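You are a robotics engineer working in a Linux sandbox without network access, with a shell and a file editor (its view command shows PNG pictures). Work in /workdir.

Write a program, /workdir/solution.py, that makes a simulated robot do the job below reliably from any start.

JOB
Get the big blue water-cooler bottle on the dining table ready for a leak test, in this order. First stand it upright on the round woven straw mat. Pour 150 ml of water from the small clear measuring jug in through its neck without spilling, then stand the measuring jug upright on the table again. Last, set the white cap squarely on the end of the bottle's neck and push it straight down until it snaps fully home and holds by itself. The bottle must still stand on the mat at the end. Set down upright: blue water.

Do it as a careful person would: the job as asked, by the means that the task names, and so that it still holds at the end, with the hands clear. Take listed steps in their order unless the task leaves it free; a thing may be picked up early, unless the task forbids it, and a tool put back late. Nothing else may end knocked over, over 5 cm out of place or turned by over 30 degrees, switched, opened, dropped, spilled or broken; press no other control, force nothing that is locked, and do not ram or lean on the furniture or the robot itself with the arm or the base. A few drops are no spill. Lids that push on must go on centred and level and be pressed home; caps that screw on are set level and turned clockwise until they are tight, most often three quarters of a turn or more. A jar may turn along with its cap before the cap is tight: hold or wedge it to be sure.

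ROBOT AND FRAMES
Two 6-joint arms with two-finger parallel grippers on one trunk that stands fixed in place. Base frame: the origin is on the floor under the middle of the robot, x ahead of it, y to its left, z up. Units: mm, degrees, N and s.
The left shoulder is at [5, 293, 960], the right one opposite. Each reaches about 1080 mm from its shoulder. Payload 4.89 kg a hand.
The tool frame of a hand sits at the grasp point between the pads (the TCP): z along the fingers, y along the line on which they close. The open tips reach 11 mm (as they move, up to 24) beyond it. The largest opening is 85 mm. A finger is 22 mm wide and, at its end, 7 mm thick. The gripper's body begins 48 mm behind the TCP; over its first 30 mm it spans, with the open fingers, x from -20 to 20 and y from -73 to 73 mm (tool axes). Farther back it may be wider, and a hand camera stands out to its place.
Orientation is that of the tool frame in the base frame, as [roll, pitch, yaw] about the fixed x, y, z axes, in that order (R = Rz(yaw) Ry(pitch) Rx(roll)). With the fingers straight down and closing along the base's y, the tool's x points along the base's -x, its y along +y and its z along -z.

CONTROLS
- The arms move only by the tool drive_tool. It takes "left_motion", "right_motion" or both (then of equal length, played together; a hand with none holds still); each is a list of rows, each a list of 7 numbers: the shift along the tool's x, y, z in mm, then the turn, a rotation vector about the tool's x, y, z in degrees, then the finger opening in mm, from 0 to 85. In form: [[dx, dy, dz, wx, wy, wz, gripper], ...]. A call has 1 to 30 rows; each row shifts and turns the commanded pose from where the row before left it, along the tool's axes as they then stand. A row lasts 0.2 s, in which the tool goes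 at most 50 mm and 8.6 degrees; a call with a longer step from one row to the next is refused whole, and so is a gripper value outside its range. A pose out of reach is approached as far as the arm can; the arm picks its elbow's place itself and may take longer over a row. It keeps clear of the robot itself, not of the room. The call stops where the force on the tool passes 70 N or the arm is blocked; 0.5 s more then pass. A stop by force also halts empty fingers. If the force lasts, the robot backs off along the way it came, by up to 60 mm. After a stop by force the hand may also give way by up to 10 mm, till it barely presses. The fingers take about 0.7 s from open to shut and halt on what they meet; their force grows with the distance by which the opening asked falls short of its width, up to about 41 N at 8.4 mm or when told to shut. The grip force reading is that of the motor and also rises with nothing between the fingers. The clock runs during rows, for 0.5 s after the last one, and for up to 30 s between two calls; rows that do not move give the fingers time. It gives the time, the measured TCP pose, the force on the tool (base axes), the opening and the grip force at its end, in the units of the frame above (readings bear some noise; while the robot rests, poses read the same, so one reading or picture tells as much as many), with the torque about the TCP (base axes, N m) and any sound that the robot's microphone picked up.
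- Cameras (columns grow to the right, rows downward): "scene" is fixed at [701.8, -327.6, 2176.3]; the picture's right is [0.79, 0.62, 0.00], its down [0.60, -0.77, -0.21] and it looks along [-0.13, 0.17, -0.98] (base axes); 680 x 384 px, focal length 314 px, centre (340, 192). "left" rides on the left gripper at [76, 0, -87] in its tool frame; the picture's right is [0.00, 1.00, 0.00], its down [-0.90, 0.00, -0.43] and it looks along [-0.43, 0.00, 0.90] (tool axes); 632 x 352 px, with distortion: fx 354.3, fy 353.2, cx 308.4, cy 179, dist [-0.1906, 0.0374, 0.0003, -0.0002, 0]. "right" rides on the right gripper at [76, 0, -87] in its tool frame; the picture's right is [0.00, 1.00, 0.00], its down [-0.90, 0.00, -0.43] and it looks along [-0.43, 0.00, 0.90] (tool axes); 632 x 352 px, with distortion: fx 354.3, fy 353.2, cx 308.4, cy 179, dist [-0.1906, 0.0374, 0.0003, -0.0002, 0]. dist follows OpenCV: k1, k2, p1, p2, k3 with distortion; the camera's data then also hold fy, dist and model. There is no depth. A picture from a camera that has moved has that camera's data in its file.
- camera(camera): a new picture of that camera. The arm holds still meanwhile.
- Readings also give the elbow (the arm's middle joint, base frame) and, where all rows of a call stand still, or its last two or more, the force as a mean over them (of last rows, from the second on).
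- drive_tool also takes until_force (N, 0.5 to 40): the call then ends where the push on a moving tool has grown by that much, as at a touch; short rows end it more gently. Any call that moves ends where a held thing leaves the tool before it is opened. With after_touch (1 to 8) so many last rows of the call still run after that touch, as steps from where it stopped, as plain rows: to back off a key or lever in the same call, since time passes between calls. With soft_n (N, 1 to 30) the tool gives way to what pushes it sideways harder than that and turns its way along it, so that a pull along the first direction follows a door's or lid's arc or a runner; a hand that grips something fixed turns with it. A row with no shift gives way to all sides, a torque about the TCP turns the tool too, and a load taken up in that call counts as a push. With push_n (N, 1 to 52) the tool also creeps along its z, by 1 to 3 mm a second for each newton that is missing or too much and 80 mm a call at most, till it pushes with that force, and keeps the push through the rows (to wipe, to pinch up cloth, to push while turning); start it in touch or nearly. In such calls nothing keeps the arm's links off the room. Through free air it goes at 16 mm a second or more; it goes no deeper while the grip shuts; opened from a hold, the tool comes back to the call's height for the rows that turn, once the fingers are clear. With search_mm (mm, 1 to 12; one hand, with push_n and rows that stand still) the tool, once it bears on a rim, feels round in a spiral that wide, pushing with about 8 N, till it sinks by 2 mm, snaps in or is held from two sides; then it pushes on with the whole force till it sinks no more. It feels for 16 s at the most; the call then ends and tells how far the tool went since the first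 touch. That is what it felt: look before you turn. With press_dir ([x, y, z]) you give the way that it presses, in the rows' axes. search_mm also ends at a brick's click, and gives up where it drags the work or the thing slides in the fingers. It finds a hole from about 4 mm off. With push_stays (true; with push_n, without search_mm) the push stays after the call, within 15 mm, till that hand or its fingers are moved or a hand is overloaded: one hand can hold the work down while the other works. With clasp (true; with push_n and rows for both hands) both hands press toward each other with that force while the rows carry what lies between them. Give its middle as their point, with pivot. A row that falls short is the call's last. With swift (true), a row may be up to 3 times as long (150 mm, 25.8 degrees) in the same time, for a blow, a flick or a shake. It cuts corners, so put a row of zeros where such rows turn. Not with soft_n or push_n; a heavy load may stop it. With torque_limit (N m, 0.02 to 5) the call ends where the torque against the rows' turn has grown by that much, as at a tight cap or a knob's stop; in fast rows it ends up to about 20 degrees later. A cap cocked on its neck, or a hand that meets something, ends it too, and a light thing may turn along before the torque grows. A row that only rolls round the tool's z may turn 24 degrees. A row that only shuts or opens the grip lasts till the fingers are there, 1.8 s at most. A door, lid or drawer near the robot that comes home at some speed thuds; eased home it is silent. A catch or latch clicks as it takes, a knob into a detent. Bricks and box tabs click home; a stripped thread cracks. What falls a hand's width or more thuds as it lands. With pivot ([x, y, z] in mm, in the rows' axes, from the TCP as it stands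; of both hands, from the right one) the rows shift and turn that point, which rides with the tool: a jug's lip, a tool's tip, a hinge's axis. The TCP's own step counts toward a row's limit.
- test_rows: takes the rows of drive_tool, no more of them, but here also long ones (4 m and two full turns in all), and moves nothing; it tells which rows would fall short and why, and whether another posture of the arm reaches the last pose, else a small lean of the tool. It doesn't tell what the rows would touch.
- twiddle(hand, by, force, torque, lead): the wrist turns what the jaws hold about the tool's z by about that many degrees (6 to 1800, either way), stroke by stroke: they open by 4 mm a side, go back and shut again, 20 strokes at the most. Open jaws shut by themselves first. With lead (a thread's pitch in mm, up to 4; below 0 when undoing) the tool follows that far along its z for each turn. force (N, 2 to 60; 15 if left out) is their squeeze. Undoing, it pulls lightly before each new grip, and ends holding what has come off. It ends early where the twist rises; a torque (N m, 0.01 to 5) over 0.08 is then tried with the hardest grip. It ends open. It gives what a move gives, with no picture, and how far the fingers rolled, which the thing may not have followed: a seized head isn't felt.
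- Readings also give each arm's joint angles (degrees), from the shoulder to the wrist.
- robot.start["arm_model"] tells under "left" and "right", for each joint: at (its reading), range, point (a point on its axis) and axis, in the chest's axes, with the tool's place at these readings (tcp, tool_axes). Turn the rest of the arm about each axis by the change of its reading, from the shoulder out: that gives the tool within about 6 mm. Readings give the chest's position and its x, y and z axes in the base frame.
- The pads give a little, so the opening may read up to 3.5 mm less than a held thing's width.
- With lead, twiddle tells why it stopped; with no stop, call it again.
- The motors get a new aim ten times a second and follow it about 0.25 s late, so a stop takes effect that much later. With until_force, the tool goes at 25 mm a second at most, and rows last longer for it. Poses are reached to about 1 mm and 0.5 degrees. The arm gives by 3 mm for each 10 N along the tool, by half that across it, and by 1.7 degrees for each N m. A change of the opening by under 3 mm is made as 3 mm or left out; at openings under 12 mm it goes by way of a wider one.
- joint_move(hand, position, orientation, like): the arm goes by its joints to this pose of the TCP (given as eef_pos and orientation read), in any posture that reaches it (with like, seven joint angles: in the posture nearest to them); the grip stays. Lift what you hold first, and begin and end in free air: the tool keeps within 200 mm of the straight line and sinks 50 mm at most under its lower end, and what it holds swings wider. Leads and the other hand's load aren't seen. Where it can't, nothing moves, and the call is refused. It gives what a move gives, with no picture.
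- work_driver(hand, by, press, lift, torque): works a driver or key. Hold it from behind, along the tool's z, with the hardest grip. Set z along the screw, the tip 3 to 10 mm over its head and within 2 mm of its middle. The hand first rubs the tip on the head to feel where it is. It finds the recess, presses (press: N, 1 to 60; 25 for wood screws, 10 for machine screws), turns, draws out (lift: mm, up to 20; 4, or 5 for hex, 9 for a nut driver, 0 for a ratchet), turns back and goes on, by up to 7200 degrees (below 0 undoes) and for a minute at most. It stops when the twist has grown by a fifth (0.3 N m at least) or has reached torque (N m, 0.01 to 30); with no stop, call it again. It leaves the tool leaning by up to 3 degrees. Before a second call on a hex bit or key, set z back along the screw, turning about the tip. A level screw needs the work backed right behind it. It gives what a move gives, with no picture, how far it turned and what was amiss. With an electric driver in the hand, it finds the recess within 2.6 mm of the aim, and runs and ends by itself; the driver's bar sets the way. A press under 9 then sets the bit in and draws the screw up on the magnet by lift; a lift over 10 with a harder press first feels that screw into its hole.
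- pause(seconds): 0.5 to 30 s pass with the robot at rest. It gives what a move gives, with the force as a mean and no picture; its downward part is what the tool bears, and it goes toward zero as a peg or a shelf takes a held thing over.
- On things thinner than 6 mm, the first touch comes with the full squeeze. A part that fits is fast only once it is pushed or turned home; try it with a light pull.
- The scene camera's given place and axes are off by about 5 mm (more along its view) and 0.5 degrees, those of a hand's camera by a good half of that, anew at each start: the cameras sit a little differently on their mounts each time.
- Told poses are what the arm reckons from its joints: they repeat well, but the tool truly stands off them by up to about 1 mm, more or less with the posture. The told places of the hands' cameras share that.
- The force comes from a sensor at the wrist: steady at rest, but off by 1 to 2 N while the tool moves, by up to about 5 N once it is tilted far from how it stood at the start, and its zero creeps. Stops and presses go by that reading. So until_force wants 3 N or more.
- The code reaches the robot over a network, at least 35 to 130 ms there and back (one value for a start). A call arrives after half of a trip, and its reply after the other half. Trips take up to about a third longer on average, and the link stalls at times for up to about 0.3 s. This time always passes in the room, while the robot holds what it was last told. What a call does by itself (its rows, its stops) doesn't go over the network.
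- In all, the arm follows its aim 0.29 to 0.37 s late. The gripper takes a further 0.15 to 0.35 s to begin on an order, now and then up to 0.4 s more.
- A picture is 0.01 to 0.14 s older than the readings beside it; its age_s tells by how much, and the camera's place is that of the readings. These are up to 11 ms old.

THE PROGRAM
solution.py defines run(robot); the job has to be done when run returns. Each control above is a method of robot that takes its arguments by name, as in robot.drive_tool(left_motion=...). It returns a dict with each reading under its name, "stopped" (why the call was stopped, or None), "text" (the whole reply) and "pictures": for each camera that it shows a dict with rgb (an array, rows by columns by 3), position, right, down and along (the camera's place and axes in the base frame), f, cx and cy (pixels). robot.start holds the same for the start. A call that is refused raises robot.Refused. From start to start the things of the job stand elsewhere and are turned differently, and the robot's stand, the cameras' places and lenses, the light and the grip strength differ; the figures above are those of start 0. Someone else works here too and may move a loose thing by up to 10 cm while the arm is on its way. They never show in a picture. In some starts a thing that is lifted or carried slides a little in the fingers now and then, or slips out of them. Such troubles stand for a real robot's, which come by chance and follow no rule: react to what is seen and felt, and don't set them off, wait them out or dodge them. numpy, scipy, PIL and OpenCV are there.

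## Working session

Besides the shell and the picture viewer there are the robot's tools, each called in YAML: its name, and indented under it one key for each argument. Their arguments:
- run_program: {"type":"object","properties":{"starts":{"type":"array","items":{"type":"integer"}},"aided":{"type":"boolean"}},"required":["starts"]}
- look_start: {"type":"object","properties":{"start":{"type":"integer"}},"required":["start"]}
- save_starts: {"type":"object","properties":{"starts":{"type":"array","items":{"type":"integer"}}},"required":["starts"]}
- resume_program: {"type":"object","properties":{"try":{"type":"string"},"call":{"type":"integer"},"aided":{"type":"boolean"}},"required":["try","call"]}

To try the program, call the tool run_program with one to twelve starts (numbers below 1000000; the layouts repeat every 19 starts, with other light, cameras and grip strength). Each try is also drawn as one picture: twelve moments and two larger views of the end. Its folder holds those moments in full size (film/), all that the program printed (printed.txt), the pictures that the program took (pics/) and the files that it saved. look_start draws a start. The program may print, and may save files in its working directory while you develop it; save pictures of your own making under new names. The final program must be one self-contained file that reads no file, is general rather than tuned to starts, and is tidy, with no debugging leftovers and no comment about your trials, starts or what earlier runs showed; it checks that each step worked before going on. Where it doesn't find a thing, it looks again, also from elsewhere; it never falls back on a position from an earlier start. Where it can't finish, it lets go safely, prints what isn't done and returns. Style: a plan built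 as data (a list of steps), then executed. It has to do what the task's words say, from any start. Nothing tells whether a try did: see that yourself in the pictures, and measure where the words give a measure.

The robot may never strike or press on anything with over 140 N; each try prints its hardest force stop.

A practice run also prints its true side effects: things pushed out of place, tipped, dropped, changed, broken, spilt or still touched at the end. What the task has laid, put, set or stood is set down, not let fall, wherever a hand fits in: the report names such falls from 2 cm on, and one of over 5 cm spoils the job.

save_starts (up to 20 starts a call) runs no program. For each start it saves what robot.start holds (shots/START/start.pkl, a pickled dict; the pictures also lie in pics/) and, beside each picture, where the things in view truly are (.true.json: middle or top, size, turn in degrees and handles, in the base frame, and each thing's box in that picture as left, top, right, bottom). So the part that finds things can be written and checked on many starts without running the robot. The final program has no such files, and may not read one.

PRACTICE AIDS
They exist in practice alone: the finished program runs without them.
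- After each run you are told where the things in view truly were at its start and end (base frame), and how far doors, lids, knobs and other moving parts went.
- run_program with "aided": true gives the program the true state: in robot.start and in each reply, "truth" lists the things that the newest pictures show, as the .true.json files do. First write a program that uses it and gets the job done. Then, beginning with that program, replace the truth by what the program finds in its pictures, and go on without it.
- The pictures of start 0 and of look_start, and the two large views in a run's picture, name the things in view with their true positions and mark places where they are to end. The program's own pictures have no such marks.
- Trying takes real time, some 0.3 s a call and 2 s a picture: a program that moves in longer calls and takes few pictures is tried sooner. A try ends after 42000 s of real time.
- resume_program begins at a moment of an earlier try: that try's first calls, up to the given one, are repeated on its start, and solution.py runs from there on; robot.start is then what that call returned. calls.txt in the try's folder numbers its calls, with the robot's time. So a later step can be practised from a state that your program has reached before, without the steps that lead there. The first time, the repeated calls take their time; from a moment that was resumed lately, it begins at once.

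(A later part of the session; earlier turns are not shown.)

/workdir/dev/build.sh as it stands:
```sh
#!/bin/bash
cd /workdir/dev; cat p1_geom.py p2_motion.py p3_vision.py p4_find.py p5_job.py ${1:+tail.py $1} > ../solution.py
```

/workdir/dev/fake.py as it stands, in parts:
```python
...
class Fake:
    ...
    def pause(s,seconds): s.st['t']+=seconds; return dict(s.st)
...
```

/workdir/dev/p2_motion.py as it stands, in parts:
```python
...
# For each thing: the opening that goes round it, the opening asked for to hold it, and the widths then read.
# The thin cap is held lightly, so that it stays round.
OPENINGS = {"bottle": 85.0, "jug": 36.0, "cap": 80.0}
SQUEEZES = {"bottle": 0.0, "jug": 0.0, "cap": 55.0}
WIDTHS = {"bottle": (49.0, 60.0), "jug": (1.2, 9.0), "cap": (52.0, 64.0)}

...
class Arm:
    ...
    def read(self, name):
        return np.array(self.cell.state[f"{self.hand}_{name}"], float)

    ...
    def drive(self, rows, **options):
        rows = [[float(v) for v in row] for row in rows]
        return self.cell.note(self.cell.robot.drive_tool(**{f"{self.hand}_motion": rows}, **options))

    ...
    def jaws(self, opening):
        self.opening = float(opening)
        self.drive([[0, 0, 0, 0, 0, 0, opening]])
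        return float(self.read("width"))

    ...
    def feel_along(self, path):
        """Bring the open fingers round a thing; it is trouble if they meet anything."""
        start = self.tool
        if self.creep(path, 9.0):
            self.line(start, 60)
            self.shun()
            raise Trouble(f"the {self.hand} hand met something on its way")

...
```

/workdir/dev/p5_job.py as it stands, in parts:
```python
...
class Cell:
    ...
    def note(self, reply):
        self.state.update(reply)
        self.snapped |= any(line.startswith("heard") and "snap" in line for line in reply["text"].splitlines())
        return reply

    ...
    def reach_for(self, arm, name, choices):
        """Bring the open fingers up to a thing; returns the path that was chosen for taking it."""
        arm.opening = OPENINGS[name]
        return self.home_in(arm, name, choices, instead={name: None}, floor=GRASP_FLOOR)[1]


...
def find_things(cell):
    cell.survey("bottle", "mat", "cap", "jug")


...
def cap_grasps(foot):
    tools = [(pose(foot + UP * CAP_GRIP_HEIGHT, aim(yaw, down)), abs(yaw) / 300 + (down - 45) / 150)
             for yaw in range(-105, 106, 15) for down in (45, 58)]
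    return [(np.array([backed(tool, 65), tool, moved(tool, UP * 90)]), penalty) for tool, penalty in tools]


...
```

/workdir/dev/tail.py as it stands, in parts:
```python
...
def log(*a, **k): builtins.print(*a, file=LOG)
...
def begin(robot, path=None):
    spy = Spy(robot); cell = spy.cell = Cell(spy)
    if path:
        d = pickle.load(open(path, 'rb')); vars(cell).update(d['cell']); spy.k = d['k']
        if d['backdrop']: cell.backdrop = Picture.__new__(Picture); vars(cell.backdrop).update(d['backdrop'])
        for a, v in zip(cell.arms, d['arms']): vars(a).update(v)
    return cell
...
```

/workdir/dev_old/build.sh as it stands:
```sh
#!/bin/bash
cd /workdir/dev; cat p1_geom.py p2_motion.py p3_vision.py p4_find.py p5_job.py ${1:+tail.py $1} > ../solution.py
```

resume_program:
  try: "024_start127"
  call: 18
  aided: true

```text
start 127: the program ran to its end; ended at 151 s after 88 calls; force stops 0; side effects: none; picture: runs/026_start127/film.png
truly, at the start (base frame, mm): five-gallon water jug middle [678.0, -230.0, 994.0], turned -154.0 degrees; woven place mat middle [542.0, 144.0, 757.0], turned -24.0 degrees; measuring jug middle [774.0, 430.0, 818.0], turned -167.0 degrees; dining table top [650.0, 50.0, 755.0], turned 90.0 degrees
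truly, at the end (base frame, mm): five-gallon water jug middle [678.0, -230.0, 994.0], turned -154.0 degrees; woven place mat middle [542.0, 144.0, 757.0], turned -24.0 degrees; measuring jug middle [774.0, 430.0, 818.0], turned -167.0 degrees; dining table top [650.0, 50.0, 755.0], turned 90.0 degrees; water jug cap middle [863.0, 209.0, 771.0], turned 83.0 degrees; white napkin middle [1048.0, 350.0, 755.0], its own corners [[1191.0, 180.0, 757.0], [1216.0, 482.0, 756.0], [913.0, 512.0, 758.0], [892.0, 212.0, 755.0]], 100% lying open
60 [(60.5, 0.7), (60.5, 1.0), (60.5, 1.4), (60.5, 0.5), (60.5, 0.8), (60.5, 0.9), (60.5, 1.3)] LEFT1 None tool z 793.5 ([851.0, 200.0, 786.0], 0, [62.0, 62.0, 32.0])
58.5 [(59.9, 1.4), (59.7, 1.7), (59.7, 1.8), (59.7, 1.9), (59.7, 2.1), (59.7, 1.6), (59.7, 1.6)] LEFT1 None tool z 793.7 ([851.0, 201.0, 786.0], 0, [62.0, 62.0, 32.0])
57 [(54.0, 21.7), (57.5, 5.3), (59.9, 6.8), (59.9, 0.0), (53.7, 19.5), (57.2, 7.1), (59.9, 0.1)] None LEFT2 tool z 793.1 ([854.0, 205.0, 771.0], 0, [62.0, 62.0, 32.0])
55 [(59.1, 2.6), (55.1, 23.7), (60.5, 12.3), (53.7, 0.0), (55.6, 7.6), (65.1, 0.0), (52.4, 22.3)] LEFT1 LEFT2 tool z 782.5 ([859.0, 206.0, 774.0], 0, [62.0, 62.0, 32.0])
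53 [(55.1, 9.3), (55.1, 8.9), (55.1, 9.0), (55.1, 8.6), (55.1, 8.8), (55.1, 9.0), (55.1, 8.8)] None None tool z 793.8 ([861.0, 207.0, 785.0], 0, [62.0, 62.0, 32.0])
50 [(53.2, 16.8), (53.2, 16.7), (53.2, 16.0), (53.2, 16.7), (53.2, 16.5), (53.2, 16.1), (53.2, 16.5)] None None tool z 793.9 ([861.0, 206.0, 784.0], 0, [62.0, 62.0, 32.0])
45 [(51.6, 30.6), (51.6, 29.9), (51.6, 29.7), (51.6, 30.3), (51.6, 29.8), (51.6, 30.3), (51.6, 30.0)] None None tool z 794.9 ([862.0, 207.0, 786.0], 1, [62.0, 62.0, 32.0])
0 [(51.3, 32.1), (51.3, 32.3), (51.3, 32.0), (51.3, 32.8), (51.3, 32.4), (51.3, 32.5), (51.3, 32.2)] None None tool z 793.6 ([863.0, 208.0, 785.0], 0, [62.0, 62.0, 32.0])
```

```bash
cd /workdir/dev; cat > e17.py <<'EOF'
def run(robot):
    cell = begin(robot); arm = cell.left
    find_things(cell)
    path = cell.reach_for(arm, "cap", lambda: cap_grasps(cell.place["cap"]))
    arm.feel_along(path[:2])
    home = arm.tool
    for seq in ((55,), (53,), (52,), (50,), (60, 55), (60, 57), (58.5,), (55,), (55, 52)):
        for o in seq: arm.opening = float(o); r = arm.drive([[0, 0, 0, 0, 0, 0, o]])
        ws = [(float(arm.read('width')), float(arm.read('grip_force')))]
        for i in range(4):
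            cell.note(cell.robot.pause(seconds=0.5)); ws.append((float(arm.read('width')), float(arm.read('grip_force'))))
        ws = np.array(ws)
        log(seq, 'w %.1f +-%.1f g %.1f +-%.1f' % (ws[:, 0].mean(), np.ptp(ws[:, 0]), ws[:, 1].mean(), np.ptp(ws[:, 1])), 'LEFT' if r['stopped'] else '')
        arm.jaws(80)
EOF
./build.sh e17.py
```

```text
(no output)
```

run_program:
  starts: [114,115,117,118,119,120,122,127,128,130,29,33]
  aided: true

```text
start 114: the program ran to its end; ended at 85 s after 61 calls; force stops 0; side effects: none; picture: runs/027_start114/film.png
truly, at the start (base frame, mm): five-gallon water jug middle [666.0, -368.0, 994.0], turned -11.0 degrees; woven place mat middle [595.0, 107.0, 757.0], turned -166.0 degrees; measuring jug middle [739.0, 502.0, 818.0], turned 59.0 degrees; dining table top [650.0, 50.0, 755.0], turned 90.0 degrees
truly, at the end (base frame, mm): five-gallon water jug middle [666.0, -368.0, 994.0], turned -11.0 degrees; woven place mat middle [595.0, 107.0, 757.0], turned -166.0 degrees; measuring jug middle [739.0, 502.0, 818.0], turned 59.0 degrees; dining table top [650.0, 50.0, 755.0], turned 90.0 degrees; water jug cap middle [861.0, 207.0, 771.0], turned 86.0 degrees; white napkin middle [1048.0, 350.0, 755.0], its own corners [[1191.0, 181.0, 757.0], [1216.0, 483.0, 756.0], [913.0, 513.0, 758.0], [892.0, 211.0, 756.0]], 100% lying open

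start 115: the program ran to its end; ended at 84 s after 61 calls; force stops 0; side effects: none; picture: runs/027_start115/film.png
truly, at the start (base frame, mm): five-gallon water jug middle [624.0, -378.0, 994.0], turned -91.0 degrees; woven place mat middle [543.0, 124.0, 757.0], turned 121.0 degrees; measuring jug middle [713.0, 481.0, 818.0], turned 114.0 degrees; dining table top [650.0, 0.0, 755.0], turned 90.0 degrees
truly, at the end (base frame, mm): five-gallon water jug middle [624.0, -378.0, 994.0], turned -91.0 degrees; woven place mat middle [543.0, 124.0, 757.0], turned 121.0 degrees; measuring jug middle [713.0, 481.0, 818.0], turned 114.0 degrees; dining table top [650.0, 0.0, 755.0], turned 90.0 degrees; water jug cap middle [858.0, 152.0, 771.0], turned 87.0 degrees; white napkin middle [1048.0, 300.0, 756.0], its own corners [[1191.0, 131.0, 757.0], [1216.0, 433.0, 756.0], [913.0, 463.0, 758.0], [893.0, 164.0, 755.0]], 100% lying open

start 117: the program ran to its end; ended at 81 s after 61 calls; force stops 0; side effects: none; picture: runs/027_start117/film.png
truly, at the start (base frame, mm): five-gallon water jug middle [664.0, -179.0, 994.0], turned -104.0 degrees; woven place mat middle [641.0, 235.0, 757.0], turned 76.0 degrees; measuring jug middle [535.0, 507.0, 818.0], turned -118.0 degrees; dining table top [650.0, 50.0, 755.0], turned 90.0 degrees
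truly, at the end (base frame, mm): five-gallon water jug middle [664.0, -179.0, 994.0], turned -104.0 degrees; woven place mat middle [641.0, 235.0, 757.0], turned 76.0 degrees; measuring jug middle [535.0, 507.0, 818.0], turned -118.0 degrees; dining table top [650.0, 50.0, 755.0], turned 90.0 degrees; water jug cap middle [854.0, 203.0, 771.0], turned 89.0 degrees; white napkin middle [1048.0, 350.0, 756.0], its own corners [[1191.0, 181.0, 757.0], [1216.0, 483.0, 756.0], [913.0, 513.0, 758.0], [893.0, 214.0, 755.0]], 100% lying open

start 118: the program ran to its end; ended at 81 s after 61 calls; force stops 0; side effects: none; picture: runs/027_start118/film.png
truly, at the start (base frame, mm): five-gallon water jug middle [544.0, -150.0, 994.0], turned 172.0 degrees; woven place mat middle [575.0, 194.0, 757.0], turned -23.0 degrees; measuring jug middle [487.0, 460.0, 818.0], turned -137.0 degrees; dining table top [650.0, 50.0, 755.0], turned 90.0 degrees
truly, at the end (base frame, mm): five-gallon water jug middle [544.0, -150.0, 994.0], turned 172.0 degrees; woven place mat middle [575.0, 194.0, 757.0], turned -23.0 degrees; measuring jug middle [487.0, 460.0, 818.0], turned -137.0 degrees; dining table top [650.0, 50.0, 755.0], turned 90.0 degrees; water jug cap middle [854.0, 205.0, 771.0], turned 89.0 degrees; white napkin middle [1048.0, 350.0, 756.0], its own corners [[1191.0, 181.0, 757.0], [1216.0, 483.0, 756.0], [913.0, 513.0, 758.0], [893.0, 214.0, 755.0]], 100% lying open

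start 119: the program ran to its end; ended at 79 s after 61 calls; force stops 0; side effects: none; picture: runs/027_start119/film.png
truly, at the start (base frame, mm): five-gallon water jug middle [657.0, -197.0, 994.0], turned -18.0 degrees; woven place mat middle [559.0, 181.0, 757.0], turned -142.0 degrees; measuring jug middle [735.0, 410.0, 818.0], turned -5.0 degrees; dining table top [650.0, 50.0, 755.0], turned 90.0 degrees
truly, at the end (base frame, mm): five-gallon water jug middle [657.0, -197.0, 994.0], turned -18.0 degrees; woven place mat middle [559.0, 181.0, 757.0], turned -142.0 degrees; measuring jug middle [735.0, 410.0, 818.0], turned -5.0 degrees; dining table top [650.0, 50.0, 755.0], turned 90.0 degrees; water jug cap middle [851.0, 204.0, 771.0], turned 93.0 degrees; white napkin middle [1048.0, 350.0, 756.0], its own corners [[1191.0, 180.0, 757.0], [1216.0, 482.0, 756.0], [913.0, 512.0, 758.0], [893.0, 214.0, 755.0]], 100% lying open

start 120: the program ran to its end; ended at 82 s after 61 calls; force stops 0; side effects: none; picture: runs/027_start120/film.png
truly, at the start (base frame, mm): five-gallon water jug middle [568.0, -312.0, 994.0], turned 94.0 degrees; woven place mat middle [766.0, 38.0, 757.0], turned -27.0 degrees; measuring jug middle [535.0, 363.0, 818.0], turned 128.0 degrees; dining table top [650.0, 100.0, 755.0], turned 90.0 degrees
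truly, at the end (base frame, mm): five-gallon water jug middle [568.0, -312.0, 994.0], turned 94.0 degrees; woven place mat middle [766.0, 38.0, 757.0], turned -27.0 degrees; measuring jug middle [535.0, 363.0, 818.0], turned 128.0 degrees; dining table top [650.0, 100.0, 755.0], turned 90.0 degrees; water jug cap middle [856.0, 260.0, 771.0], turned 87.0 degrees; white napkin middle [1048.0, 400.0, 756.0], its own corners [[1191.0, 230.0, 757.0], [1216.0, 532.0, 756.0], [913.0, 562.0, 758.0], [893.0, 264.0, 755.0]], 100% lying open

start 122: the program ran to its end; ended at 83 s after 61 calls; force stops 0; side effects: none; picture: runs/027_start122/film.png
truly, at the start (base frame, mm): five-gallon water jug middle [701.0, -328.0, 994.0], turned 4.0 degrees; woven place mat middle [572.0, 167.0, 757.0], turned 36.0 degrees; measuring jug middle [474.0, 538.0, 818.0], turned 99.0 degrees; dining table top [650.0, 0.0, 755.0], turned 90.0 degrees
truly, at the end (base frame, mm): five-gallon water jug middle [701.0, -328.0, 994.0], turned 4.0 degrees; woven place mat middle [572.0, 167.0, 757.0], turned 36.0 degrees; measuring jug middle [474.0, 538.0, 818.0], turned 99.0 degrees; dining table top [650.0, 0.0, 755.0], turned 90.0 degrees; water jug cap middle [855.0, 153.0, 771.0], turned 89.0 degrees; white napkin middle [1048.0, 300.0, 756.0], its own corners [[1191.0, 131.0, 757.0], [1216.0, 433.0, 756.0], [913.0, 463.0, 758.0], [893.0, 164.0, 755.0]], 100% lying open

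start 127: the program ran to its end; ended at 85 s after 61 calls; force stops 0; side effects: none; picture: runs/027_start127/film.png
truly, at the start (base frame, mm): five-gallon water jug middle [678.0, -230.0, 994.0], turned -154.0 degrees; woven place mat middle [542.0, 144.0, 757.0], turned -24.0 degrees; measuring jug middle [774.0, 430.0, 818.0], turned -167.0 degrees; dining table top [650.0, 50.0, 755.0], turned 90.0 degrees
truly, at the end (base frame, mm): five-gallon water jug middle [678.0, -230.0, 994.0], turned -154.0 degrees; woven place mat middle [542.0, 144.0, 757.0], turned -24.0 degrees; measuring jug middle [774.0, 430.0, 818.0], turned -167.0 degrees; dining table top [650.0, 50.0, 755.0], turned 90.0 degrees; water jug cap middle [858.0, 209.0, 771.0], turned 87.0 degrees; white napkin middle [1048.0, 350.0, 756.0], its own corners [[1191.0, 180.0, 757.0], [1216.0, 482.0, 756.0], [913.0, 512.0, 758.0], [893.0, 214.0, 755.0]], 100% lying open

start 128: the program ran to its end; ended at 85 s after 61 calls; force stops 0; side effects: none; picture: runs/027_start128/film.png
truly, at the start (base frame, mm): five-gallon water jug middle [581.0, -278.0, 994.0], turned 119.0 degrees; woven place mat middle [553.0, 145.0, 757.0], turned 112.0 degrees; measuring jug middle [788.0, 480.0, 818.0], turned 166.0 degrees; dining table top [650.0, 50.0, 755.0], turned 90.0 degrees
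truly, at the end (base frame, mm): five-gallon water jug middle [581.0, -278.0, 994.0], turned 119.0 degrees; woven place mat middle [553.0, 145.0, 757.0], turned 112.0 degrees; measuring jug middle [788.0, 480.0, 818.0], turned 166.0 degrees; dining table top [650.0, 50.0, 755.0], turned 90.0 degrees; water jug cap middle [855.0, 201.0, 771.0], turned 88.0 degrees; white napkin middle [1048.0, 350.0, 756.0], its own corners [[1191.0, 181.0, 757.0], [1216.0, 483.0, 756.0], [913.0, 513.0, 758.0], [893.0, 214.0, 755.0]], 100% lying open

start 130: the program ran to its end; ended at 82 s after 61 calls; force stops 0; side effects: none; picture: runs/027_start130/film.png
truly, at the start (base frame, mm): five-gallon water jug middle [658.0, -212.0, 994.0], turned 131.0 degrees; woven place mat middle [589.0, 256.0, 757.0], turned -115.0 degrees; measuring jug middle [853.0, 454.0, 818.0], turned 39.0 degrees; dining table top [700.0, 50.0, 755.0], turned 90.0 degrees
truly, at the end (base frame, mm): five-gallon water jug middle [658.0, -212.0, 994.0], turned 131.0 degrees; woven place mat middle [589.0, 256.0, 757.0], turned -115.0 degrees; measuring jug middle [853.0, 454.0, 818.0], turned 39.0 degrees; dining table top [700.0, 50.0, 755.0], turned 90.0 degrees; water jug cap middle [905.0, 201.0, 771.0], turned 88.0 degrees; white napkin middle [1098.0, 350.0, 756.0], its own corners [[1241.0, 180.0, 757.0], [1266.0, 482.0, 756.0], [963.0, 512.0, 758.0], [943.0, 214.0, 755.0]], 100% lying open

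start 29: the program ran to its end; ended at 84 s after 61 calls; force stops 0; side effects: none; picture: runs/027_start29/film.png
truly, at the start (base frame, mm): five-gallon water jug middle [668.0, -297.0, 994.0], turned 64.0 degrees; woven place mat middle [541.0, 53.0, 757.0], turned -106.0 degrees; measuring jug middle [812.0, 549.0, 818.0], turned -22.0 degrees; dining table top [650.0, 50.0, 755.0], turned 90.0 degrees
truly, at the end (base frame, mm): five-gallon water jug middle [668.0, -297.0, 994.0], turned 64.0 degrees; woven place mat middle [541.0, 53.0, 757.0], turned -106.0 degrees; measuring jug middle [812.0, 549.0, 818.0], turned -22.0 degrees; dining table top [650.0, 50.0, 755.0], turned 90.0 degrees; water jug cap middle [857.0, 203.0, 771.0], turned 88.0 degrees; white napkin middle [1048.0, 350.0, 756.0], its own corners [[1191.0, 181.0, 757.0], [1216.0, 483.0, 756.0], [913.0, 513.0, 758.0], [893.0, 214.0, 755.0]], 100% lying open

start 33: the program ran to its end; ended at 88 s after 61 calls; force stops 0; side effects: none; picture: runs/027_start33/film.png
truly, at the start (base frame, mm): five-gallon water jug middle [581.0, -278.0, 994.0], turned 119.0 degrees; woven place mat middle [553.0, 145.0, 757.0], turned 112.0 degrees; measuring jug middle [788.0, 480.0, 818.0], turned 166.0 degrees; dining table top [650.0, 50.0, 755.0], turned 90.0 degrees
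truly, at the end (base frame, mm): five-gallon water jug middle [581.0, -278.0, 994.0], turned 119.0 degrees; woven place mat middle [553.0, 145.0, 757.0], turned 112.0 degrees; measuring jug middle [788.0, 480.0, 818.0], turned 166.0 degrees; dining table top [650.0, 50.0, 755.0], turned 90.0 degrees; water jug cap middle [856.0, 208.0, 771.0], turned 88.0 degrees; white napkin middle [1048.0, 350.0, 756.0], its own corners [[1191.0, 180.0, 757.0], [1216.0, 482.0, 756.0], [913.0, 512.0, 758.0], [893.0, 214.0, 755.0]], 100% lying open
```

```bash
cd /workdir/runs; for d in 027_*; do echo $d $(grep -v "stopped in" $d/log.txt | tr '\n' '|'); done
```

```text
027_start114 (55,) w 56.9 +-5.0 g 9.4 +-24.1 LEFT|(53,) w 55.3 +-0.3 g 7.9 +-1.4 |(52,) w 54.2 +-0.0 g 10.9 +-0.5 |(50,) w 53.6 +-0.0 g 15.1 +-0.9 |(60, 55) w 57.2 +-2.8 g 4.3 +-7.7 LEFT|(60, 57) w 60.2 +-8.7 g 2.6 +-3.3 LEFT|(58.5,) w 59.5 +-0.0 g 1.4 +-1.1 LEFT|(55,) w 57.1 +-2.8 g 6.3 +-7.1 LEFT|(55, 52) w 54.2 +-0.0 g 9.5 +-4.7 |
027_start115 (55,) w 57.1 +-0.0 g 5.8 +-0.7 |(53,) w 55.6 +-0.0 g 9.6 +-0.5 |(52,) w 55.3 +-0.0 g 11.8 +-0.8 |(50,) w 53.6 +-0.0 g 17.6 +-0.4 |(60, 55) w 58.6 +-8.4 g 4.5 +-7.9 |(60, 57) w 60.0 +-9.2 g 3.3 +-3.8 LEFT|(58.5,) w 59.2 +-0.0 g 2.2 +-0.7 LEFT|(55,) w 56.8 +-0.0 g 6.5 +-0.5 |(55, 52) w 54.5 +-0.3 g 12.8 +-1.2 |
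027_start117 (55,) w 57.6 +-0.0 g 4.9 +-0.7 |(53,) w 56.4 +-0.0 g 6.9 +-1.0 |(52,) w 55.9 +-0.2 g 8.5 +-0.6 |(50,) w 54.7 +-0.0 g 11.3 +-1.0 |(60, 55) w 57.1 +-0.0 g 5.5 +-1.0 |(60, 57) w 58.8 +-0.0 g 3.2 +-0.7 |(58.5,) w 59.5 +-0.0 g 2.3 +-0.6 |(55,) w 57.6 +-0.0 g 5.0 +-0.5 |(55, 52) w 55.7 +-0.0 g 9.7 +-0.5 |
027_start118 (55,) w 57.7 +-0.0 g 5.4 +-0.4 |(53,) w 56.2 +-0.0 g 8.0 +-1.0 |(52,) w 55.9 +-0.0 g 9.1 +-0.8 |(50,) w 54.8 +-0.0 g 12.6 +-0.3 |(60, 55) w 57.4 +-0.0 g 6.1 +-1.2 |(60, 57) w 58.8 +-0.0 g 3.1 +-0.8 |(58.5,) w 59.6 +-0.0 g 2.2 +-1.2 |(55,) w 57.7 +-0.0 g 5.8 +-0.9 |(55, 52) w 55.5 +-0.0 g 10.0 +-0.5 |
027_start119 (55,) w 57.2 +-0.0 g 5.0 +-0.4 |(53,) w 56.0 +-0.0 g 8.1 +-0.5 |(52,) w 55.6 +-0.0 g 8.7 +-1.2 |(50,) w 54.3 +-0.0 g 12.4 +-0.7 |(60, 55) w 57.2 +-0.0 g 5.1 +-0.9 |(60, 57) w 58.4 +-0.0 g 3.0 +-0.6 |(58.5,) w 59.1 +-0.0 g 1.8 +-0.7 |(55,) w 57.2 +-0.0 g 5.2 +-0.8 |(55, 52) w 54.9 +-0.0 g 10.0 +-0.7 |
027_start120 (55,) w 56.6 +-4.4 g 7.6 +-12.2 LEFT|(53,) w 53.6 +-3.2 g 20.2 +-21.9 |(52,) w 54.5 +-0.0 g 13.5 +-0.5 |(50,) w 53.2 +-0.0 g 19.4 +-0.4 |(60, 55) w 57.2 +-5.5 g 4.7 +-7.3 LEFT|(60, 57) w 56.8 +-0.0 g 6.2 +-0.8 |(58.5,) w 59.2 +-0.0 g 2.1 +-0.6 |(55,) w 55.8 +-6.0 g 8.7 +-27.6 LEFT|(55, 52) w 54.8 +-0.0 g 12.3 +-0.6 |
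027_start122 (55,) w 57.3 +-0.0 g 6.2 +-0.5 |(53,) w 56.1 +-0.0 g 10.4 +-0.7 |(52,) w 54.9 +-0.0 g 14.1 +-0.6 |(50,) w 54.0 +-0.0 g 18.5 +-0.5 |(60, 55) w 56.9 +-2.4 g 6.7 +-7.2 LEFT|(60, 57) w 57.9 +-0.0 g 5.2 +-0.4 |(58.5,) w 59.7 +-0.0 g 2.9 +-1.0 |(55,) w 57.3 +-0.0 g 6.9 +-0.5 |(55, 52) w 55.2 +-0.0 g 13.9 +-0.3 |
027_start127 (55,) w 57.1 +-3.5 g 5.4 +-6.3 LEFT|(53,) w 55.6 +-0.0 g 8.9 +-0.6 |(52,) w 54.8 +-0.0 g 11.3 +-0.8 |(50,) w 53.7 +-0.0 g 16.3 +-0.2 |(60, 55) w 57.6 +-6.5 g 5.6 +-11.1 |(60, 57) w 57.6 +-5.4 g 6.7 +-15.6 LEFT|(58.5,) w 58.3 +-0.0 g 3.4 +-0.6 |(55,) w 55.6 +-6.0 g 16.2 +-15.6 LEFT|(55, 52) w 54.8 +-0.0 g 10.7 +-0.8 |
027_start128 (55,) w 57.2 +-0.0 g 5.8 +-0.7 |(53,) w 56.0 +-0.0 g 9.0 +-0.8 |(52,) w 55.3 +-0.0 g 11.2 +-0.7 |(50,) w 54.3 +-0.0 g 14.3 +-0.9 |(60, 55) w 57.2 +-0.0 g 5.8 +-0.2 |(60, 57) w 58.3 +-0.0 g 3.5 +-0.5 |(58.5,) w 59.3 +-0.0 g 2.6 +-0.5 |(55,) w 57.2 +-0.0 g 6.0 +-1.2 |(55, 52) w 55.3 +-0.0 g 11.4 +-0.8 |
027_start130 (55,) w 57.4 +-0.4 g 4.8 +-0.4 |(53,) w 56.0 +-0.0 g 6.8 +-0.7 |(52,) w 55.7 +-0.0 g 8.7 +-0.8 |(50,) w 54.6 +-0.4 g 11.0 +-0.6 |(60, 55) w 56.8 +-0.0 g 5.8 +-1.0 |(60, 57) w 58.3 +-0.0 g 3.5 +-1.0 |(58.5,) w 59.7 +-0.0 g 1.7 +-1.3 |(55,) w 57.2 +-0.0 g 4.8 +-0.4 |(55, 52) w 55.7 +-0.0 g 8.5 +-1.0 |
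027_start29 (55,) w 57.2 +-0.0 g 4.6 +-1.0 |(53,) w 56.0 +-0.0 g 7.6 +-0.4 |(52,) w 55.5 +-0.0 g 9.5 +-1.1 |(50,) w 54.5 +-0.0 g 12.4 +-0.6 |(60, 55) w 57.2 +-0.0 g 5.8 +-1.5 |(60, 57) w 58.5 +-0.0 g 3.8 +-0.9 |(58.5,) w 60.6 +-5.7 g 1.9 +-1.1 |(55,) w 56.8 +-0.0 g 6.2 +-0.7 |(55, 52) w 55.5 +-0.0 g 9.7 +-0.8 |
027_start33 (55,) w 57.8 +-5.7 g 5.3 +-4.2 LEFT|(53,) w 55.5 +-0.0 g 9.4 +-0.6 |(52,) w 55.2 +-0.0 g 11.6 +-0.8 |(50,) w 54.1 +-0.3 g 16.2 +-2.9 |(60, 55) w 56.6 +-0.3 g 6.6 +-1.3 |(60, 57) w 58.0 +-6.3 g 5.9 +-18.3 LEFT|(58.5,) w 58.5 +-0.0 g 3.5 +-1.1 |(55,) w 56.6 +-0.9 g 7.2 +-2.3 |(55, 52) w 55.2 +-0.0 g 11.2 +-1.0 |
```

```bash
cd /workdir/dev; python - <<'EOF'
s = open('p2_motion.py').read()
s = s.replace('''# The thin cap is held lightly, so that it stays round.
''', '''# The thin cap is held just firmly enough for the fingers to rest steadily on it.
''')
s = s.replace('"cap": 55.0}', '"cap": 51.0}').replace('"cap": (52.0, 64.0)}', '"cap": (50.0, 64.0)}')
open('p2_motion.py', 'w').write(s)
EOF
grep -n '"cap"' p2_motion.py; ./build.sh e14.py
```

```text
23:         "cap": np.array([[x, y, 16, 18] for x in (-14, 14) for y in (-14, 14)], float),
27:OPENINGS = {"bottle": 85.0, "jug": 36.0, "cap": 80.0}
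28:SQUEEZES = {"bottle": 0.0, "jug": 0.0, "cap": 51.0}
29:WIDTHS = {"bottle": (49.0, 60.0), "jug": (1.2, 9.0), "cap": (50.0, 64.0)}
```

run_program:
  starts: [114,120,127,33,116,121,123,124,125,126,129,138]
  aided: true

```text
start 114: the program ran to its end; ended at 204 s after 79 calls; force stops 0; side effects: none; picture: runs/028_start114/film.png
truly, at the start (base frame, mm): five-gallon water jug middle [666.0, -368.0, 994.0], turned -11.0 degrees; woven place mat middle [595.0, 107.0, 757.0], turned -166.0 degrees; measuring jug middle [739.0, 502.0, 818.0], turned 59.0 degrees; dining table top [650.0, 50.0, 755.0], turned 90.0 degrees
truly, at the end (base frame, mm): five-gallon water jug middle [604.0, 105.0, 998.0], turned -11.0 degrees; woven place mat middle [595.0, 107.0, 757.0], turned -166.0 degrees; measuring jug middle [742.0, 501.0, 818.0], turned 63.0 degrees; dining table top [650.0, 50.0, 755.0], turned 90.0 degrees; water jug cap middle [604.0, 105.0, 1224.0], turned 90.0 degrees
About 148 ml have been poured.
The bottle stands on the mat, filled and capped.

start 120: the program ran to its end; ended at 199 s after 78 calls; force stops 0; side effects: none; picture: runs/028_start120/film.png
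truly, at the start (base frame, mm): five-gallon water jug middle [568.0, -312.0, 994.0], turned 94.0 degrees; woven place mat middle [766.0, 38.0, 757.0], turned -27.0 degrees; measuring jug middle [535.0, 363.0, 818.0], turned 128.0 degrees; dining table top [650.0, 100.0, 755.0], turned 90.0 degrees
truly, at the end (base frame, mm): five-gallon water jug middle [767.0, 43.0, 998.0], turned 95.0 degrees; woven place mat middle [766.0, 38.0, 757.0], turned -27.0 degrees; measuring jug middle [537.0, 364.0, 818.0], turned 133.0 degrees; dining table top [650.0, 100.0, 755.0], turned 90.0 degrees; water jug cap middle [767.0, 43.0, 1224.0], turned 89.0 degrees
About 151 ml have been poured.
The bottle stands on the mat, filled and capped.

start 127: the program ran to its end; ended at 229 s after 90 calls; force stops 0; side effects: none; picture: runs/028_start127/film.png
truly, at the start (base frame, mm): five-gallon water jug middle [678.0, -230.0, 994.0], turned -154.0 degrees; woven place mat middle [542.0, 144.0, 757.0], turned -24.0 degrees; measuring jug middle [774.0, 430.0, 818.0], turned -167.0 degrees; dining table top [650.0, 50.0, 755.0], turned 90.0 degrees
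truly, at the end (base frame, mm): five-gallon water jug middle [538.0, 144.0, 998.0], turned -154.0 degrees; woven place mat middle [542.0, 144.0, 757.0], turned -24.0 degrees; measuring jug middle [772.0, 424.0, 818.0], turned -166.0 degrees; dining table top [650.0, 50.0, 755.0], turned 90.0 degrees; water jug cap middle [538.0, 144.0, 1224.0], turned 139.0 degrees
About 152 ml have been poured.
The bottle stands on the mat, filled and capped.

start 33: the program ran to its end; ended at 283 s after 111 calls; force stops 0; side effects: none; picture: runs/028_start33/film.png
truly, at the start (base frame, mm): five-gallon water jug middle [581.0, -278.0, 994.0], turned 119.0 degrees; woven place mat middle [553.0, 145.0, 757.0], turned 112.0 degrees; measuring jug middle [788.0, 480.0, 818.0], turned 166.0 degrees; dining table top [650.0, 50.0, 755.0], turned 90.0 degrees
truly, at the end (base frame, mm): five-gallon water jug middle [550.0, 152.0, 998.0], turned 119.0 degrees; woven place mat middle [553.0, 145.0, 757.0], turned 112.0 degrees; measuring jug middle [784.0, 475.0, 818.0], turned 170.0 degrees; dining table top [650.0, 50.0, 755.0], turned 90.0 degrees; water jug cap middle [550.0, 152.0, 1224.0], turned 60.0 degrees
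Could not bring the jug to the neck: the jug is not seen over the neck.
About 151 ml have been poured.
The bottle stands on the mat, filled and capped.

start 116: the program ran to its end; ended at 500 s after 171 calls; force stops 0; side effects: water jug/cap tipped; picture: runs/028_start116/film.png
truly, at the start (base frame, mm): five-gallon water jug middle [555.0, -233.0, 994.0], turned 92.0 degrees; woven place mat middle [541.0, 72.0, 757.0], turned -36.0 degrees; measuring jug middle [522.0, 363.0, 818.0], turned 49.0 degrees; dining table top [650.0, 100.0, 755.0], turned 90.0 degrees
truly, at the end (base frame, mm): five-gallon water jug middle [540.0, 74.0, 998.0], turned 93.0 degrees; woven place mat middle [541.0, 72.0, 757.0], turned -36.0 degrees; measuring jug middle [522.0, 365.0, 818.0], turned 52.0 degrees; dining table top [650.0, 100.0, 755.0], turned 90.0 degrees
About 152 ml have been poured.
Could not bring the cap to the neck: the left arm was stopped: stopped in row 8 (left hand): the held thing left the tool; the commanded pose is now the measured one.
Could not take the cap: the cap cannot be seen.
Could not take the cap: the cap cannot be seen.
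Could not take the cap: the cap cannot be seen.
Could not take the cap: the cap cannot be seen.
Could not take the cap: the cap cannot be seen.
Not done: take the cap; bring the cap to the neck; set the cap on the neck; press the cap home; check the capped bottle.

start 121: the program ran to its end; ended at 240 s after 91 calls; force stops 0; side effects: none; picture: runs/028_start121/film.png
truly, at the start (base frame, mm): five-gallon water jug middle [736.0, -382.0, 994.0], turned -92.0 degrees; woven place mat middle [552.0, 26.0, 757.0], turned 155.0 degrees; measuring jug middle [499.0, 394.0, 818.0], turned -127.0 degrees; dining table top [650.0, 50.0, 755.0], turned 90.0 degrees
truly, at the end (base frame, mm): five-gallon water jug middle [556.0, 29.0, 998.0], turned -92.0 degrees; woven place mat middle [552.0, 26.0, 757.0], turned 155.0 degrees; measuring jug middle [499.0, 401.0, 818.0], turned -139.0 degrees; water jug cap middle [556.0, 29.0, 1224.0], turned 76.0 degrees
Could not take the jug: the left arm was stopped: stopped in row 10 (left hand): the held thing left the tool; the commanded pose is now the measured one.
About 149 ml have been poured.
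The bottle stands on the mat, filled and capped.

start 123: the program ran to its end; ended at 200 s after 79 calls; force stops 0; side effects: none; picture: runs/028_start123/film.png
truly, at the start (base frame, mm): five-gallon water jug middle [640.0, -276.0, 994.0], turned 51.0 degrees; woven place mat middle [566.0, 123.0, 757.0], turned 10.0 degrees; measuring jug middle [577.0, 513.0, 818.0], turned -82.0 degrees; dining table top [650.0, 100.0, 755.0], turned 90.0 degrees
truly, at the end (base frame, mm): five-gallon water jug middle [563.0, 122.0, 998.0], turned 53.0 degrees; woven place mat middle [566.0, 123.0, 757.0], turned 10.0 degrees; measuring jug middle [580.0, 511.0, 818.0], turned -86.0 degrees; dining table top [650.0, 100.0, 755.0], turned 90.0 degrees; water jug cap middle [563.0, 122.0, 1224.0], turned 85.0 degrees
About 151 ml have been poured.
The bottle stands on the mat, filled and capped.

start 124: the program ran to its end; ended at 198 s after 79 calls; force stops 0; side effects: none; picture: runs/028_start124/film.png
truly, at the start (base frame, mm): five-gallon water jug middle [668.0, -297.0, 994.0], turned 64.0 degrees; woven place mat middle [541.0, 53.0, 757.0], turned -106.0 degrees; measuring jug middle [812.0, 549.0, 818.0], turned -22.0 degrees; dining table top [650.0, 50.0, 755.0], turned 90.0 degrees
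truly, at the end (base frame, mm): five-gallon water jug middle [544.0, 52.0, 998.0], turned 64.0 degrees; woven place mat middle [541.0, 53.0, 757.0], turned -106.0 degrees; measuring jug middle [813.0, 544.0, 818.0], turned -20.0 degrees; dining table top [650.0, 50.0, 755.0], turned 90.0 degrees; water jug cap middle [544.0, 52.0, 1224.0], turned 74.0 degrees
About 151 ml have been poured.
The bottle stands on the mat, filled and capped.

start 125: the program ran to its end; ended at 207 s after 79 calls; force stops 0; side effects: none; picture: runs/028_start125/film.png
truly, at the start (base frame, mm): five-gallon water jug middle [617.0, -366.0, 994.0], turned 98.0 degrees; woven place mat middle [624.0, 80.0, 757.0], turned 115.0 degrees; measuring jug middle [547.0, 374.0, 818.0], turned 144.0 degrees; dining table top [700.0, 50.0, 755.0], turned 90.0 degrees
truly, at the end (base frame, mm): five-gallon water jug middle [623.0, 74.0, 998.0], turned 97.0 degrees; woven place mat middle [624.0, 80.0, 757.0], turned 115.0 degrees; measuring jug middle [549.0, 375.0, 818.0], turned 149.0 degrees; dining table top [700.0, 50.0, 755.0], turned 90.0 degrees; water jug cap middle [623.0, 74.0, 1224.0], turned 75.0 degrees
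About 151 ml have been poured.
The bottle stands on the mat, filled and capped.

start 126: the program ran to its end; ended at 214 s after 89 calls; force stops 0; side effects: none; picture: runs/028_start126/film.png
truly, at the start (base frame, mm): five-gallon water jug middle [721.0, -367.0, 994.0], turned 85.0 degrees; woven place mat middle [551.0, 124.0, 757.0], turned 102.0 degrees; measuring jug middle [756.0, 503.0, 818.0], turned 133.0 degrees; dining table top [650.0, 50.0, 755.0], turned 90.0 degrees
truly, at the end (base frame, mm): five-gallon water jug middle [551.0, 121.0, 998.0], turned 82.0 degrees; woven place mat middle [551.0, 124.0, 757.0], turned 102.0 degrees; measuring jug middle [759.0, 505.0, 818.0], turned 133.0 degrees; dining table top [650.0, 50.0, 755.0], turned 90.0 degrees; water jug cap middle [551.0, 121.0, 1224.0], turned 93.0 degrees
Could not stand the bottle on the mat: the bottle does not hang in the fingers.
About 149 ml have been poured.
The bottle stands on the mat, filled and capped.

start 129: the program ran to its end; ended at 198 s after 78 calls; force stops 0; side effects: none; picture: runs/028_start129/film.png
truly, at the start (base frame, mm): five-gallon water jug middle [611.0, -397.0, 994.0], turned 31.0 degrees; woven place mat middle [581.0, 94.0, 757.0], turned 146.0 degrees; measuring jug middle [763.0, 458.0, 818.0], turned 5.0 degrees; dining table top [650.0, 0.0, 755.0], turned 90.0 degrees
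truly, at the end (base frame, mm): five-gallon water jug middle [580.0, 101.0, 998.0], turned 31.0 degrees; woven place mat middle [581.0, 94.0, 757.0], turned 147.0 degrees; measuring jug middle [763.0, 457.0, 818.0], turned 7.0 degrees; dining table top [650.0, 0.0, 755.0], turned 90.0 degrees; water jug cap middle [580.0, 101.0, 1224.0], turned 90.0 degrees
About 150 ml have been poured.
The bottle stands on the mat, filled and capped.

start 138: the program ran to its end; ended at 298 s after 120 calls; force stops 0; side effects: none; picture: runs/028_start138/film.png
truly, at the start (base frame, mm): five-gallon water jug middle [657.0, -197.0, 994.0], turned -18.0 degrees; woven place mat middle [559.0, 181.0, 757.0], turned -142.0 degrees; measuring jug middle [735.0, 410.0, 818.0], turned -5.0 degrees; dining table top [650.0, 50.0, 755.0], turned 90.0 degrees
truly, at the end (base frame, mm): five-gallon water jug middle [555.0, 178.0, 998.0], turned -18.0 degrees; woven place mat middle [559.0, 181.0, 757.0], turned -142.0 degrees; measuring jug middle [740.0, 406.0, 818.0], turned -41.0 degrees; dining table top [650.0, 50.0, 755.0], turned 90.0 degrees; water jug cap middle [555.0, 178.0, 1224.0], turned -47.0 degrees
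Could not take the jug: the jug is not where its handle was seen.
Could not take the jug: the left arm was stopped: stopped in row 8 (left hand): the held thing left the tool; the commanded pose is now the measured one.
About 144 ml have been poured.
The bottle stands on the mat, filled and capped.
```

```bash
cd /workdir/runs; for d in 028_*; do echo "== $d"; grep -E "leant|Could not|first touch|thud|left the tool|push |^    cap|heard" $d/log.txt | cut -c1-190; done
```

```text
== 028_start114
       188.9 ['the left tool went since the first touch: [0.5, -1.1, -27.2]', 'stopped in row 2 (left hand): it sank and bears again, or is held from two sides; the commanded pose is now the
    push 6 t 188.9 [ 604.4  105.2 1233.6] [179.1 -45.2 -89.6] F [0.6 0.3 0. ] M [-6.  7. -7.] w 61.7 29.3
    cap ([606.0, 105.0, 1292.0], 0, [1276.0, 1308.0]) neck [ 605.2  104.6 1237. ]
       201.3 ['heard: snap']
    push 32 t 201.3 [ 604.5  104.4 1263.7] [-179.2    0.  -105.1] F [ 3.6 -0.6 30.1] M [-2.  5. 13.] w 0.0 19.3
    cap ([604.0, 105.0, 1224.0], 0, [1208.0, 1240.0]) neck [ 605.2  104.6 1237. ]
== 028_start116
       159.8 ['heard: thud', 'stopped in row 8 (left hand): the held thing left the tool; the commanded pose is now the measured one']
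Could not bring the cap to the neck: the left arm was stopped: stopped in row 8 (left hand): the held thing left the tool; the commanded pose is now the measured one.
Could not take the cap: the cap cannot be seen.
Could not take the cap: the cap cannot be seen.
Could not take the cap: the cap cannot be seen.
Could not take the cap: the cap cannot be seen.
Could not take the cap: the cap cannot be seen.
== 028_start120
       184.2 ['the left tool went since the first touch: [0.9, -1.6, -27.5]', 'stopped in row 2 (left hand): it sank and bears again, or is held from two sides; the commanded pose is now the
    push 6 t 184.2 [ 767.    42.  1233.6] [179.6 -45.1 -74.7] F [1.7 0.4 2.2] M [  8.  16. -11.] w 61.5 40.2
    cap ([765.0, 41.0, 1291.0], 0, [1275.0, 1307.0]) neck [ 765.5   41.7 1237. ]
       195.7 ['heard: snap']
    push 32 t 195.7 [ 762.7   44.7 1265.6] [-179.1  -35.7  -60.5] F [ 0.1  7.5 30.5] M [ 6. 17. -9.] w 0.0 30.3
    cap ([767.0, 43.0, 1224.0], 0, [1208.0, 1240.0]) neck [ 765.5   41.7 1237. ]
== 028_start121
       126.2 ['stopped in row 10 (left hand): the held thing left the tool; the commanded pose is now the measured one']
Could not take the jug: the left arm was stopped: stopped in row 10 (left hand): the held thing left the tool; the commanded pose is now the measured one.
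       223.2 ['the left tool went since the first touch: [-1.5, -1.1, -27.7]', 'stopped in row 2 (left hand): it sank and bears again, or is held from two sides; the commanded pose is now th
    push 6 t 223.2 [ 555.4   30.6 1234.1] [-179.9  -44.7  -75.1] F [-0.7 -0.3  1.8] M [13.  3. 12.] w 61.2 22.9
    cap ([559.0, 26.0, 1293.0], 0, [1276.0, 1309.0]) neck [ 555.8   29.5 1237. ]
       236.6 ['heard: snap']
    push 32 t 236.6 [ 555.4   29.5 1262.6] [-179.1    0.  -104.6] F [ 3.3 -1.3 30.3] M [-3. -6.  4.] w 0.0 13.2
    cap ([556.0, 29.0, 1224.0], 0, [1208.0, 1240.0]) neck [ 555.8   29.5 1237. ]
== 028_start123
       183.8 ['the left tool went since the first touch: [0.5, -0.8, -27.5]', 'stopped in row 2 (left hand): it sank and bears again, or is held from two sides; the commanded pose is now the
    push 6 t 183.8 [ 563.4  119.8 1233.6] [-179.5  -44.   -75.8] F [ 1.4 -1.3  2.1] M [21. 13. -2.] w 61.1 39.2
    cap ([561.0, 122.0, 1291.0], 0, [1275.0, 1308.0]) neck [ 562.7  120.8 1237. ]
       196.8 ['heard: snap']
    push 32 t 196.8 [ 561.9  121.4 1263.5] [-179.2    0.  -105. ] F [ 2.1  0.1 30. ] M [ 7. -2. -3.] w 0.0 29.3
    cap ([563.0, 122.0, 1224.0], 0, [1208.0, 1240.0]) neck [ 562.7  120.8 1237. ]
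== 028_start124
       182.7 ['the left tool went since the first touch: [-0.9, -0.7, -27.7]', 'stopped in row 2 (left hand): it sank and bears again, or is held from two sides; the commanded pose is now th
    push 6 t 182.7 [ 542.5   53.7 1233.2] [-179.5  -44.3  -60.4] F [ 0.   0.6 -0.1] M [-21.   1.  -3.] w 61.2 34.1
    cap ([543.0, 51.0, 1293.0], 1, [1276.0, 1309.0]) neck [ 543.5   53.7 1237. ]
       195.3 ['heard: snap']
    push 32 t 195.3 [ 543.    54.2 1263.2] [-179.1    0.  -105. ] F [ 3.  -0.3 32.8] M [-8. -3.  0.] w 0.0 23.7
    cap ([544.0, 52.0, 1224.0], 0, [1208.0, 1240.0]) neck [ 543.5   53.7 1237. ]
== 028_start125
       192.1 ['the left tool went since the first touch: [0.5, -1.2, -27.7]', 'stopped in row 2 (left hand): it sank and bears again, or is held from two sides; the commanded pose is now the
    push 6 t 192.1 [ 622.7   72.6 1232.9] [-180.   -45.1  -75.6] F [ 1.4 -1.1  0.1] M [ -1.  17. -11.] w 60.8 42.1
    cap ([621.0, 73.0, 1291.0], 0, [1275.0, 1307.0]) neck [ 622.6   72.  1237. ]
       204.1 ['heard: snap']
    push 32 t 204.1 [ 622.8   72.1 1265.7] [-179.   -25.3  -60.1] F [-1.9  5.3 29.9] M [ 8.  8. -5.] w 0.0 32.9
    cap ([623.0, 74.0, 1224.0], 0, [1208.0, 1240.0]) neck [ 622.6   72.  1237. ]
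== 028_start126
Could not stand the bottle on the mat: the bottle does not hang in the fingers.
    cap ([551.0, 122.0, 1292.0], 1, [1275.0, 1308.0]) neck [ 550.9  121.2 1237. ]
       211.0 ['heard: snap']
    push 32 t 211.0 [ 550.3  120.7 1262.6] [-179.2   -0.1 -104.8] F [ 0.2 -1.4 29.3] M [ 0. -2. -7.] w 0.0 16.6
    cap ([551.0, 121.0, 1224.0], 0, [1208.0, 1240.0]) neck [ 550.9  121.2 1237. ]
== 028_start127
       212.6 ['the left tool went since the first touch: [-0.2, -1.5, -27.6]', 'stopped in row 2 (left hand): it sank and bears again, or is held from two sides; the commanded pose is now th
    push 6 t 212.6 [ 538.6  144.  1232.8] [179.5 -45.5 -59.1] F [-0.7 -0.1  0.3] M [ -1. -15.  10.] w 61.6 33.5
    cap ([537.0, 141.0, 1291.0], 0, [1275.0, 1308.0]) neck [ 537.   143.5 1237. ]
       225.6 ['heard: snap']
    push 32 t 225.6 [ 536.2  143.6 1263.7] [-179.2    0.1 -104.8] F [ 2.3  0.7 31.3] M [-10.  -2.   3.] w 0.0 23.9
    cap ([538.0, 144.0, 1224.0], 0, [1208.0, 1240.0]) neck [ 537.   143.5 1237. ]
== 028_start129
       183.3 ['the left tool went since the first touch: [0.0, -1.4, -27.0]', 'stopped in row 2 (left hand): it sank and bears again, or is held from two sides; the commanded pose is now the
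    push 6 t 183.3 [ 579.8  103.2 1233.9] [180.  -33.  -90.1] F [-0.3 -1.1  1.4] M [ 17. -10.   9.] w 61.6 25.5
    cap ([579.0, 97.0, 1291.0], 1, [1275.0, 1308.0]) neck [ 579.4  102.6 1237. ]
       195.3 ['heard: snap']
    push 32 t 195.3 [ 578.8  102.7 1263.1] [-179.1    0.  -105. ] F [ 1.6 -2.8 30.4] M [ -1. -10.   0.] w 0.0 16.1
    cap ([580.0, 101.0, 1224.0], 0, [1208.0, 1240.0]) neck [ 579.4  102.6 1237. ]
== 028_start138
Could not take the jug: the jug is not where its handle was seen.
       199.8 ['stopped in row 8 (left hand): the held thing left the tool; the commanded pose is now the measured one']
Could not take the jug: the left arm was stopped: stopped in row 8 (left hand): the held thing left the tool; the commanded pose is now the measured one.
    cap ([555.0, 174.0, 1290.0], 1, [1273.0, 1306.0]) neck [ 554.4  177.1 1237. ]
       294.8 ['heard: snap']
    push 32 t 294.8 [ 553.5  177.4 1263.3] [-179.2    0.  -105.1] F [ 2.1  0.9 31.4] M [-12.  -6.  -4.] w 0.0 13.8
    cap ([555.0, 178.0, 1224.0], 0, [1208.0, 1240.0]) neck [ 554.4  177.1 1237. ]
== 028_start33
Could not bring the jug to the neck: the jug is not seen over the neck.
       266.9 ['the left tool went since the first touch: [1.2, -0.8, -26.4]', 'stopped in row 2 (left hand): it sank and bears again, or is held from two sides; the commanded pose is now the
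    push 6 t 266.9 [ 547.7  153.7 1233.3] [-179.7  -46.9  -59.9] F [1.6 0.3 1.4] M [  6.  14. -12.] w 61.5 28.6
    cap ([548.0, 150.0, 1292.0], 0, [1276.0, 1308.0]) neck [ 548.1  152.9 1237. ]
       279.9 ['heard: snap']
    push 32 t 279.9 [ 547.8  152.7 1263.5] [-179.1    0.1 -104.9] F [ 2.8 -0.3 29.9] M [ 3. -2.  0.] w 0.0 18.7
    cap ([550.0, 152.0, 1224.0], 0, [1208.0, 1240.0]) neck [ 548.1  152.9 1237. ]
```

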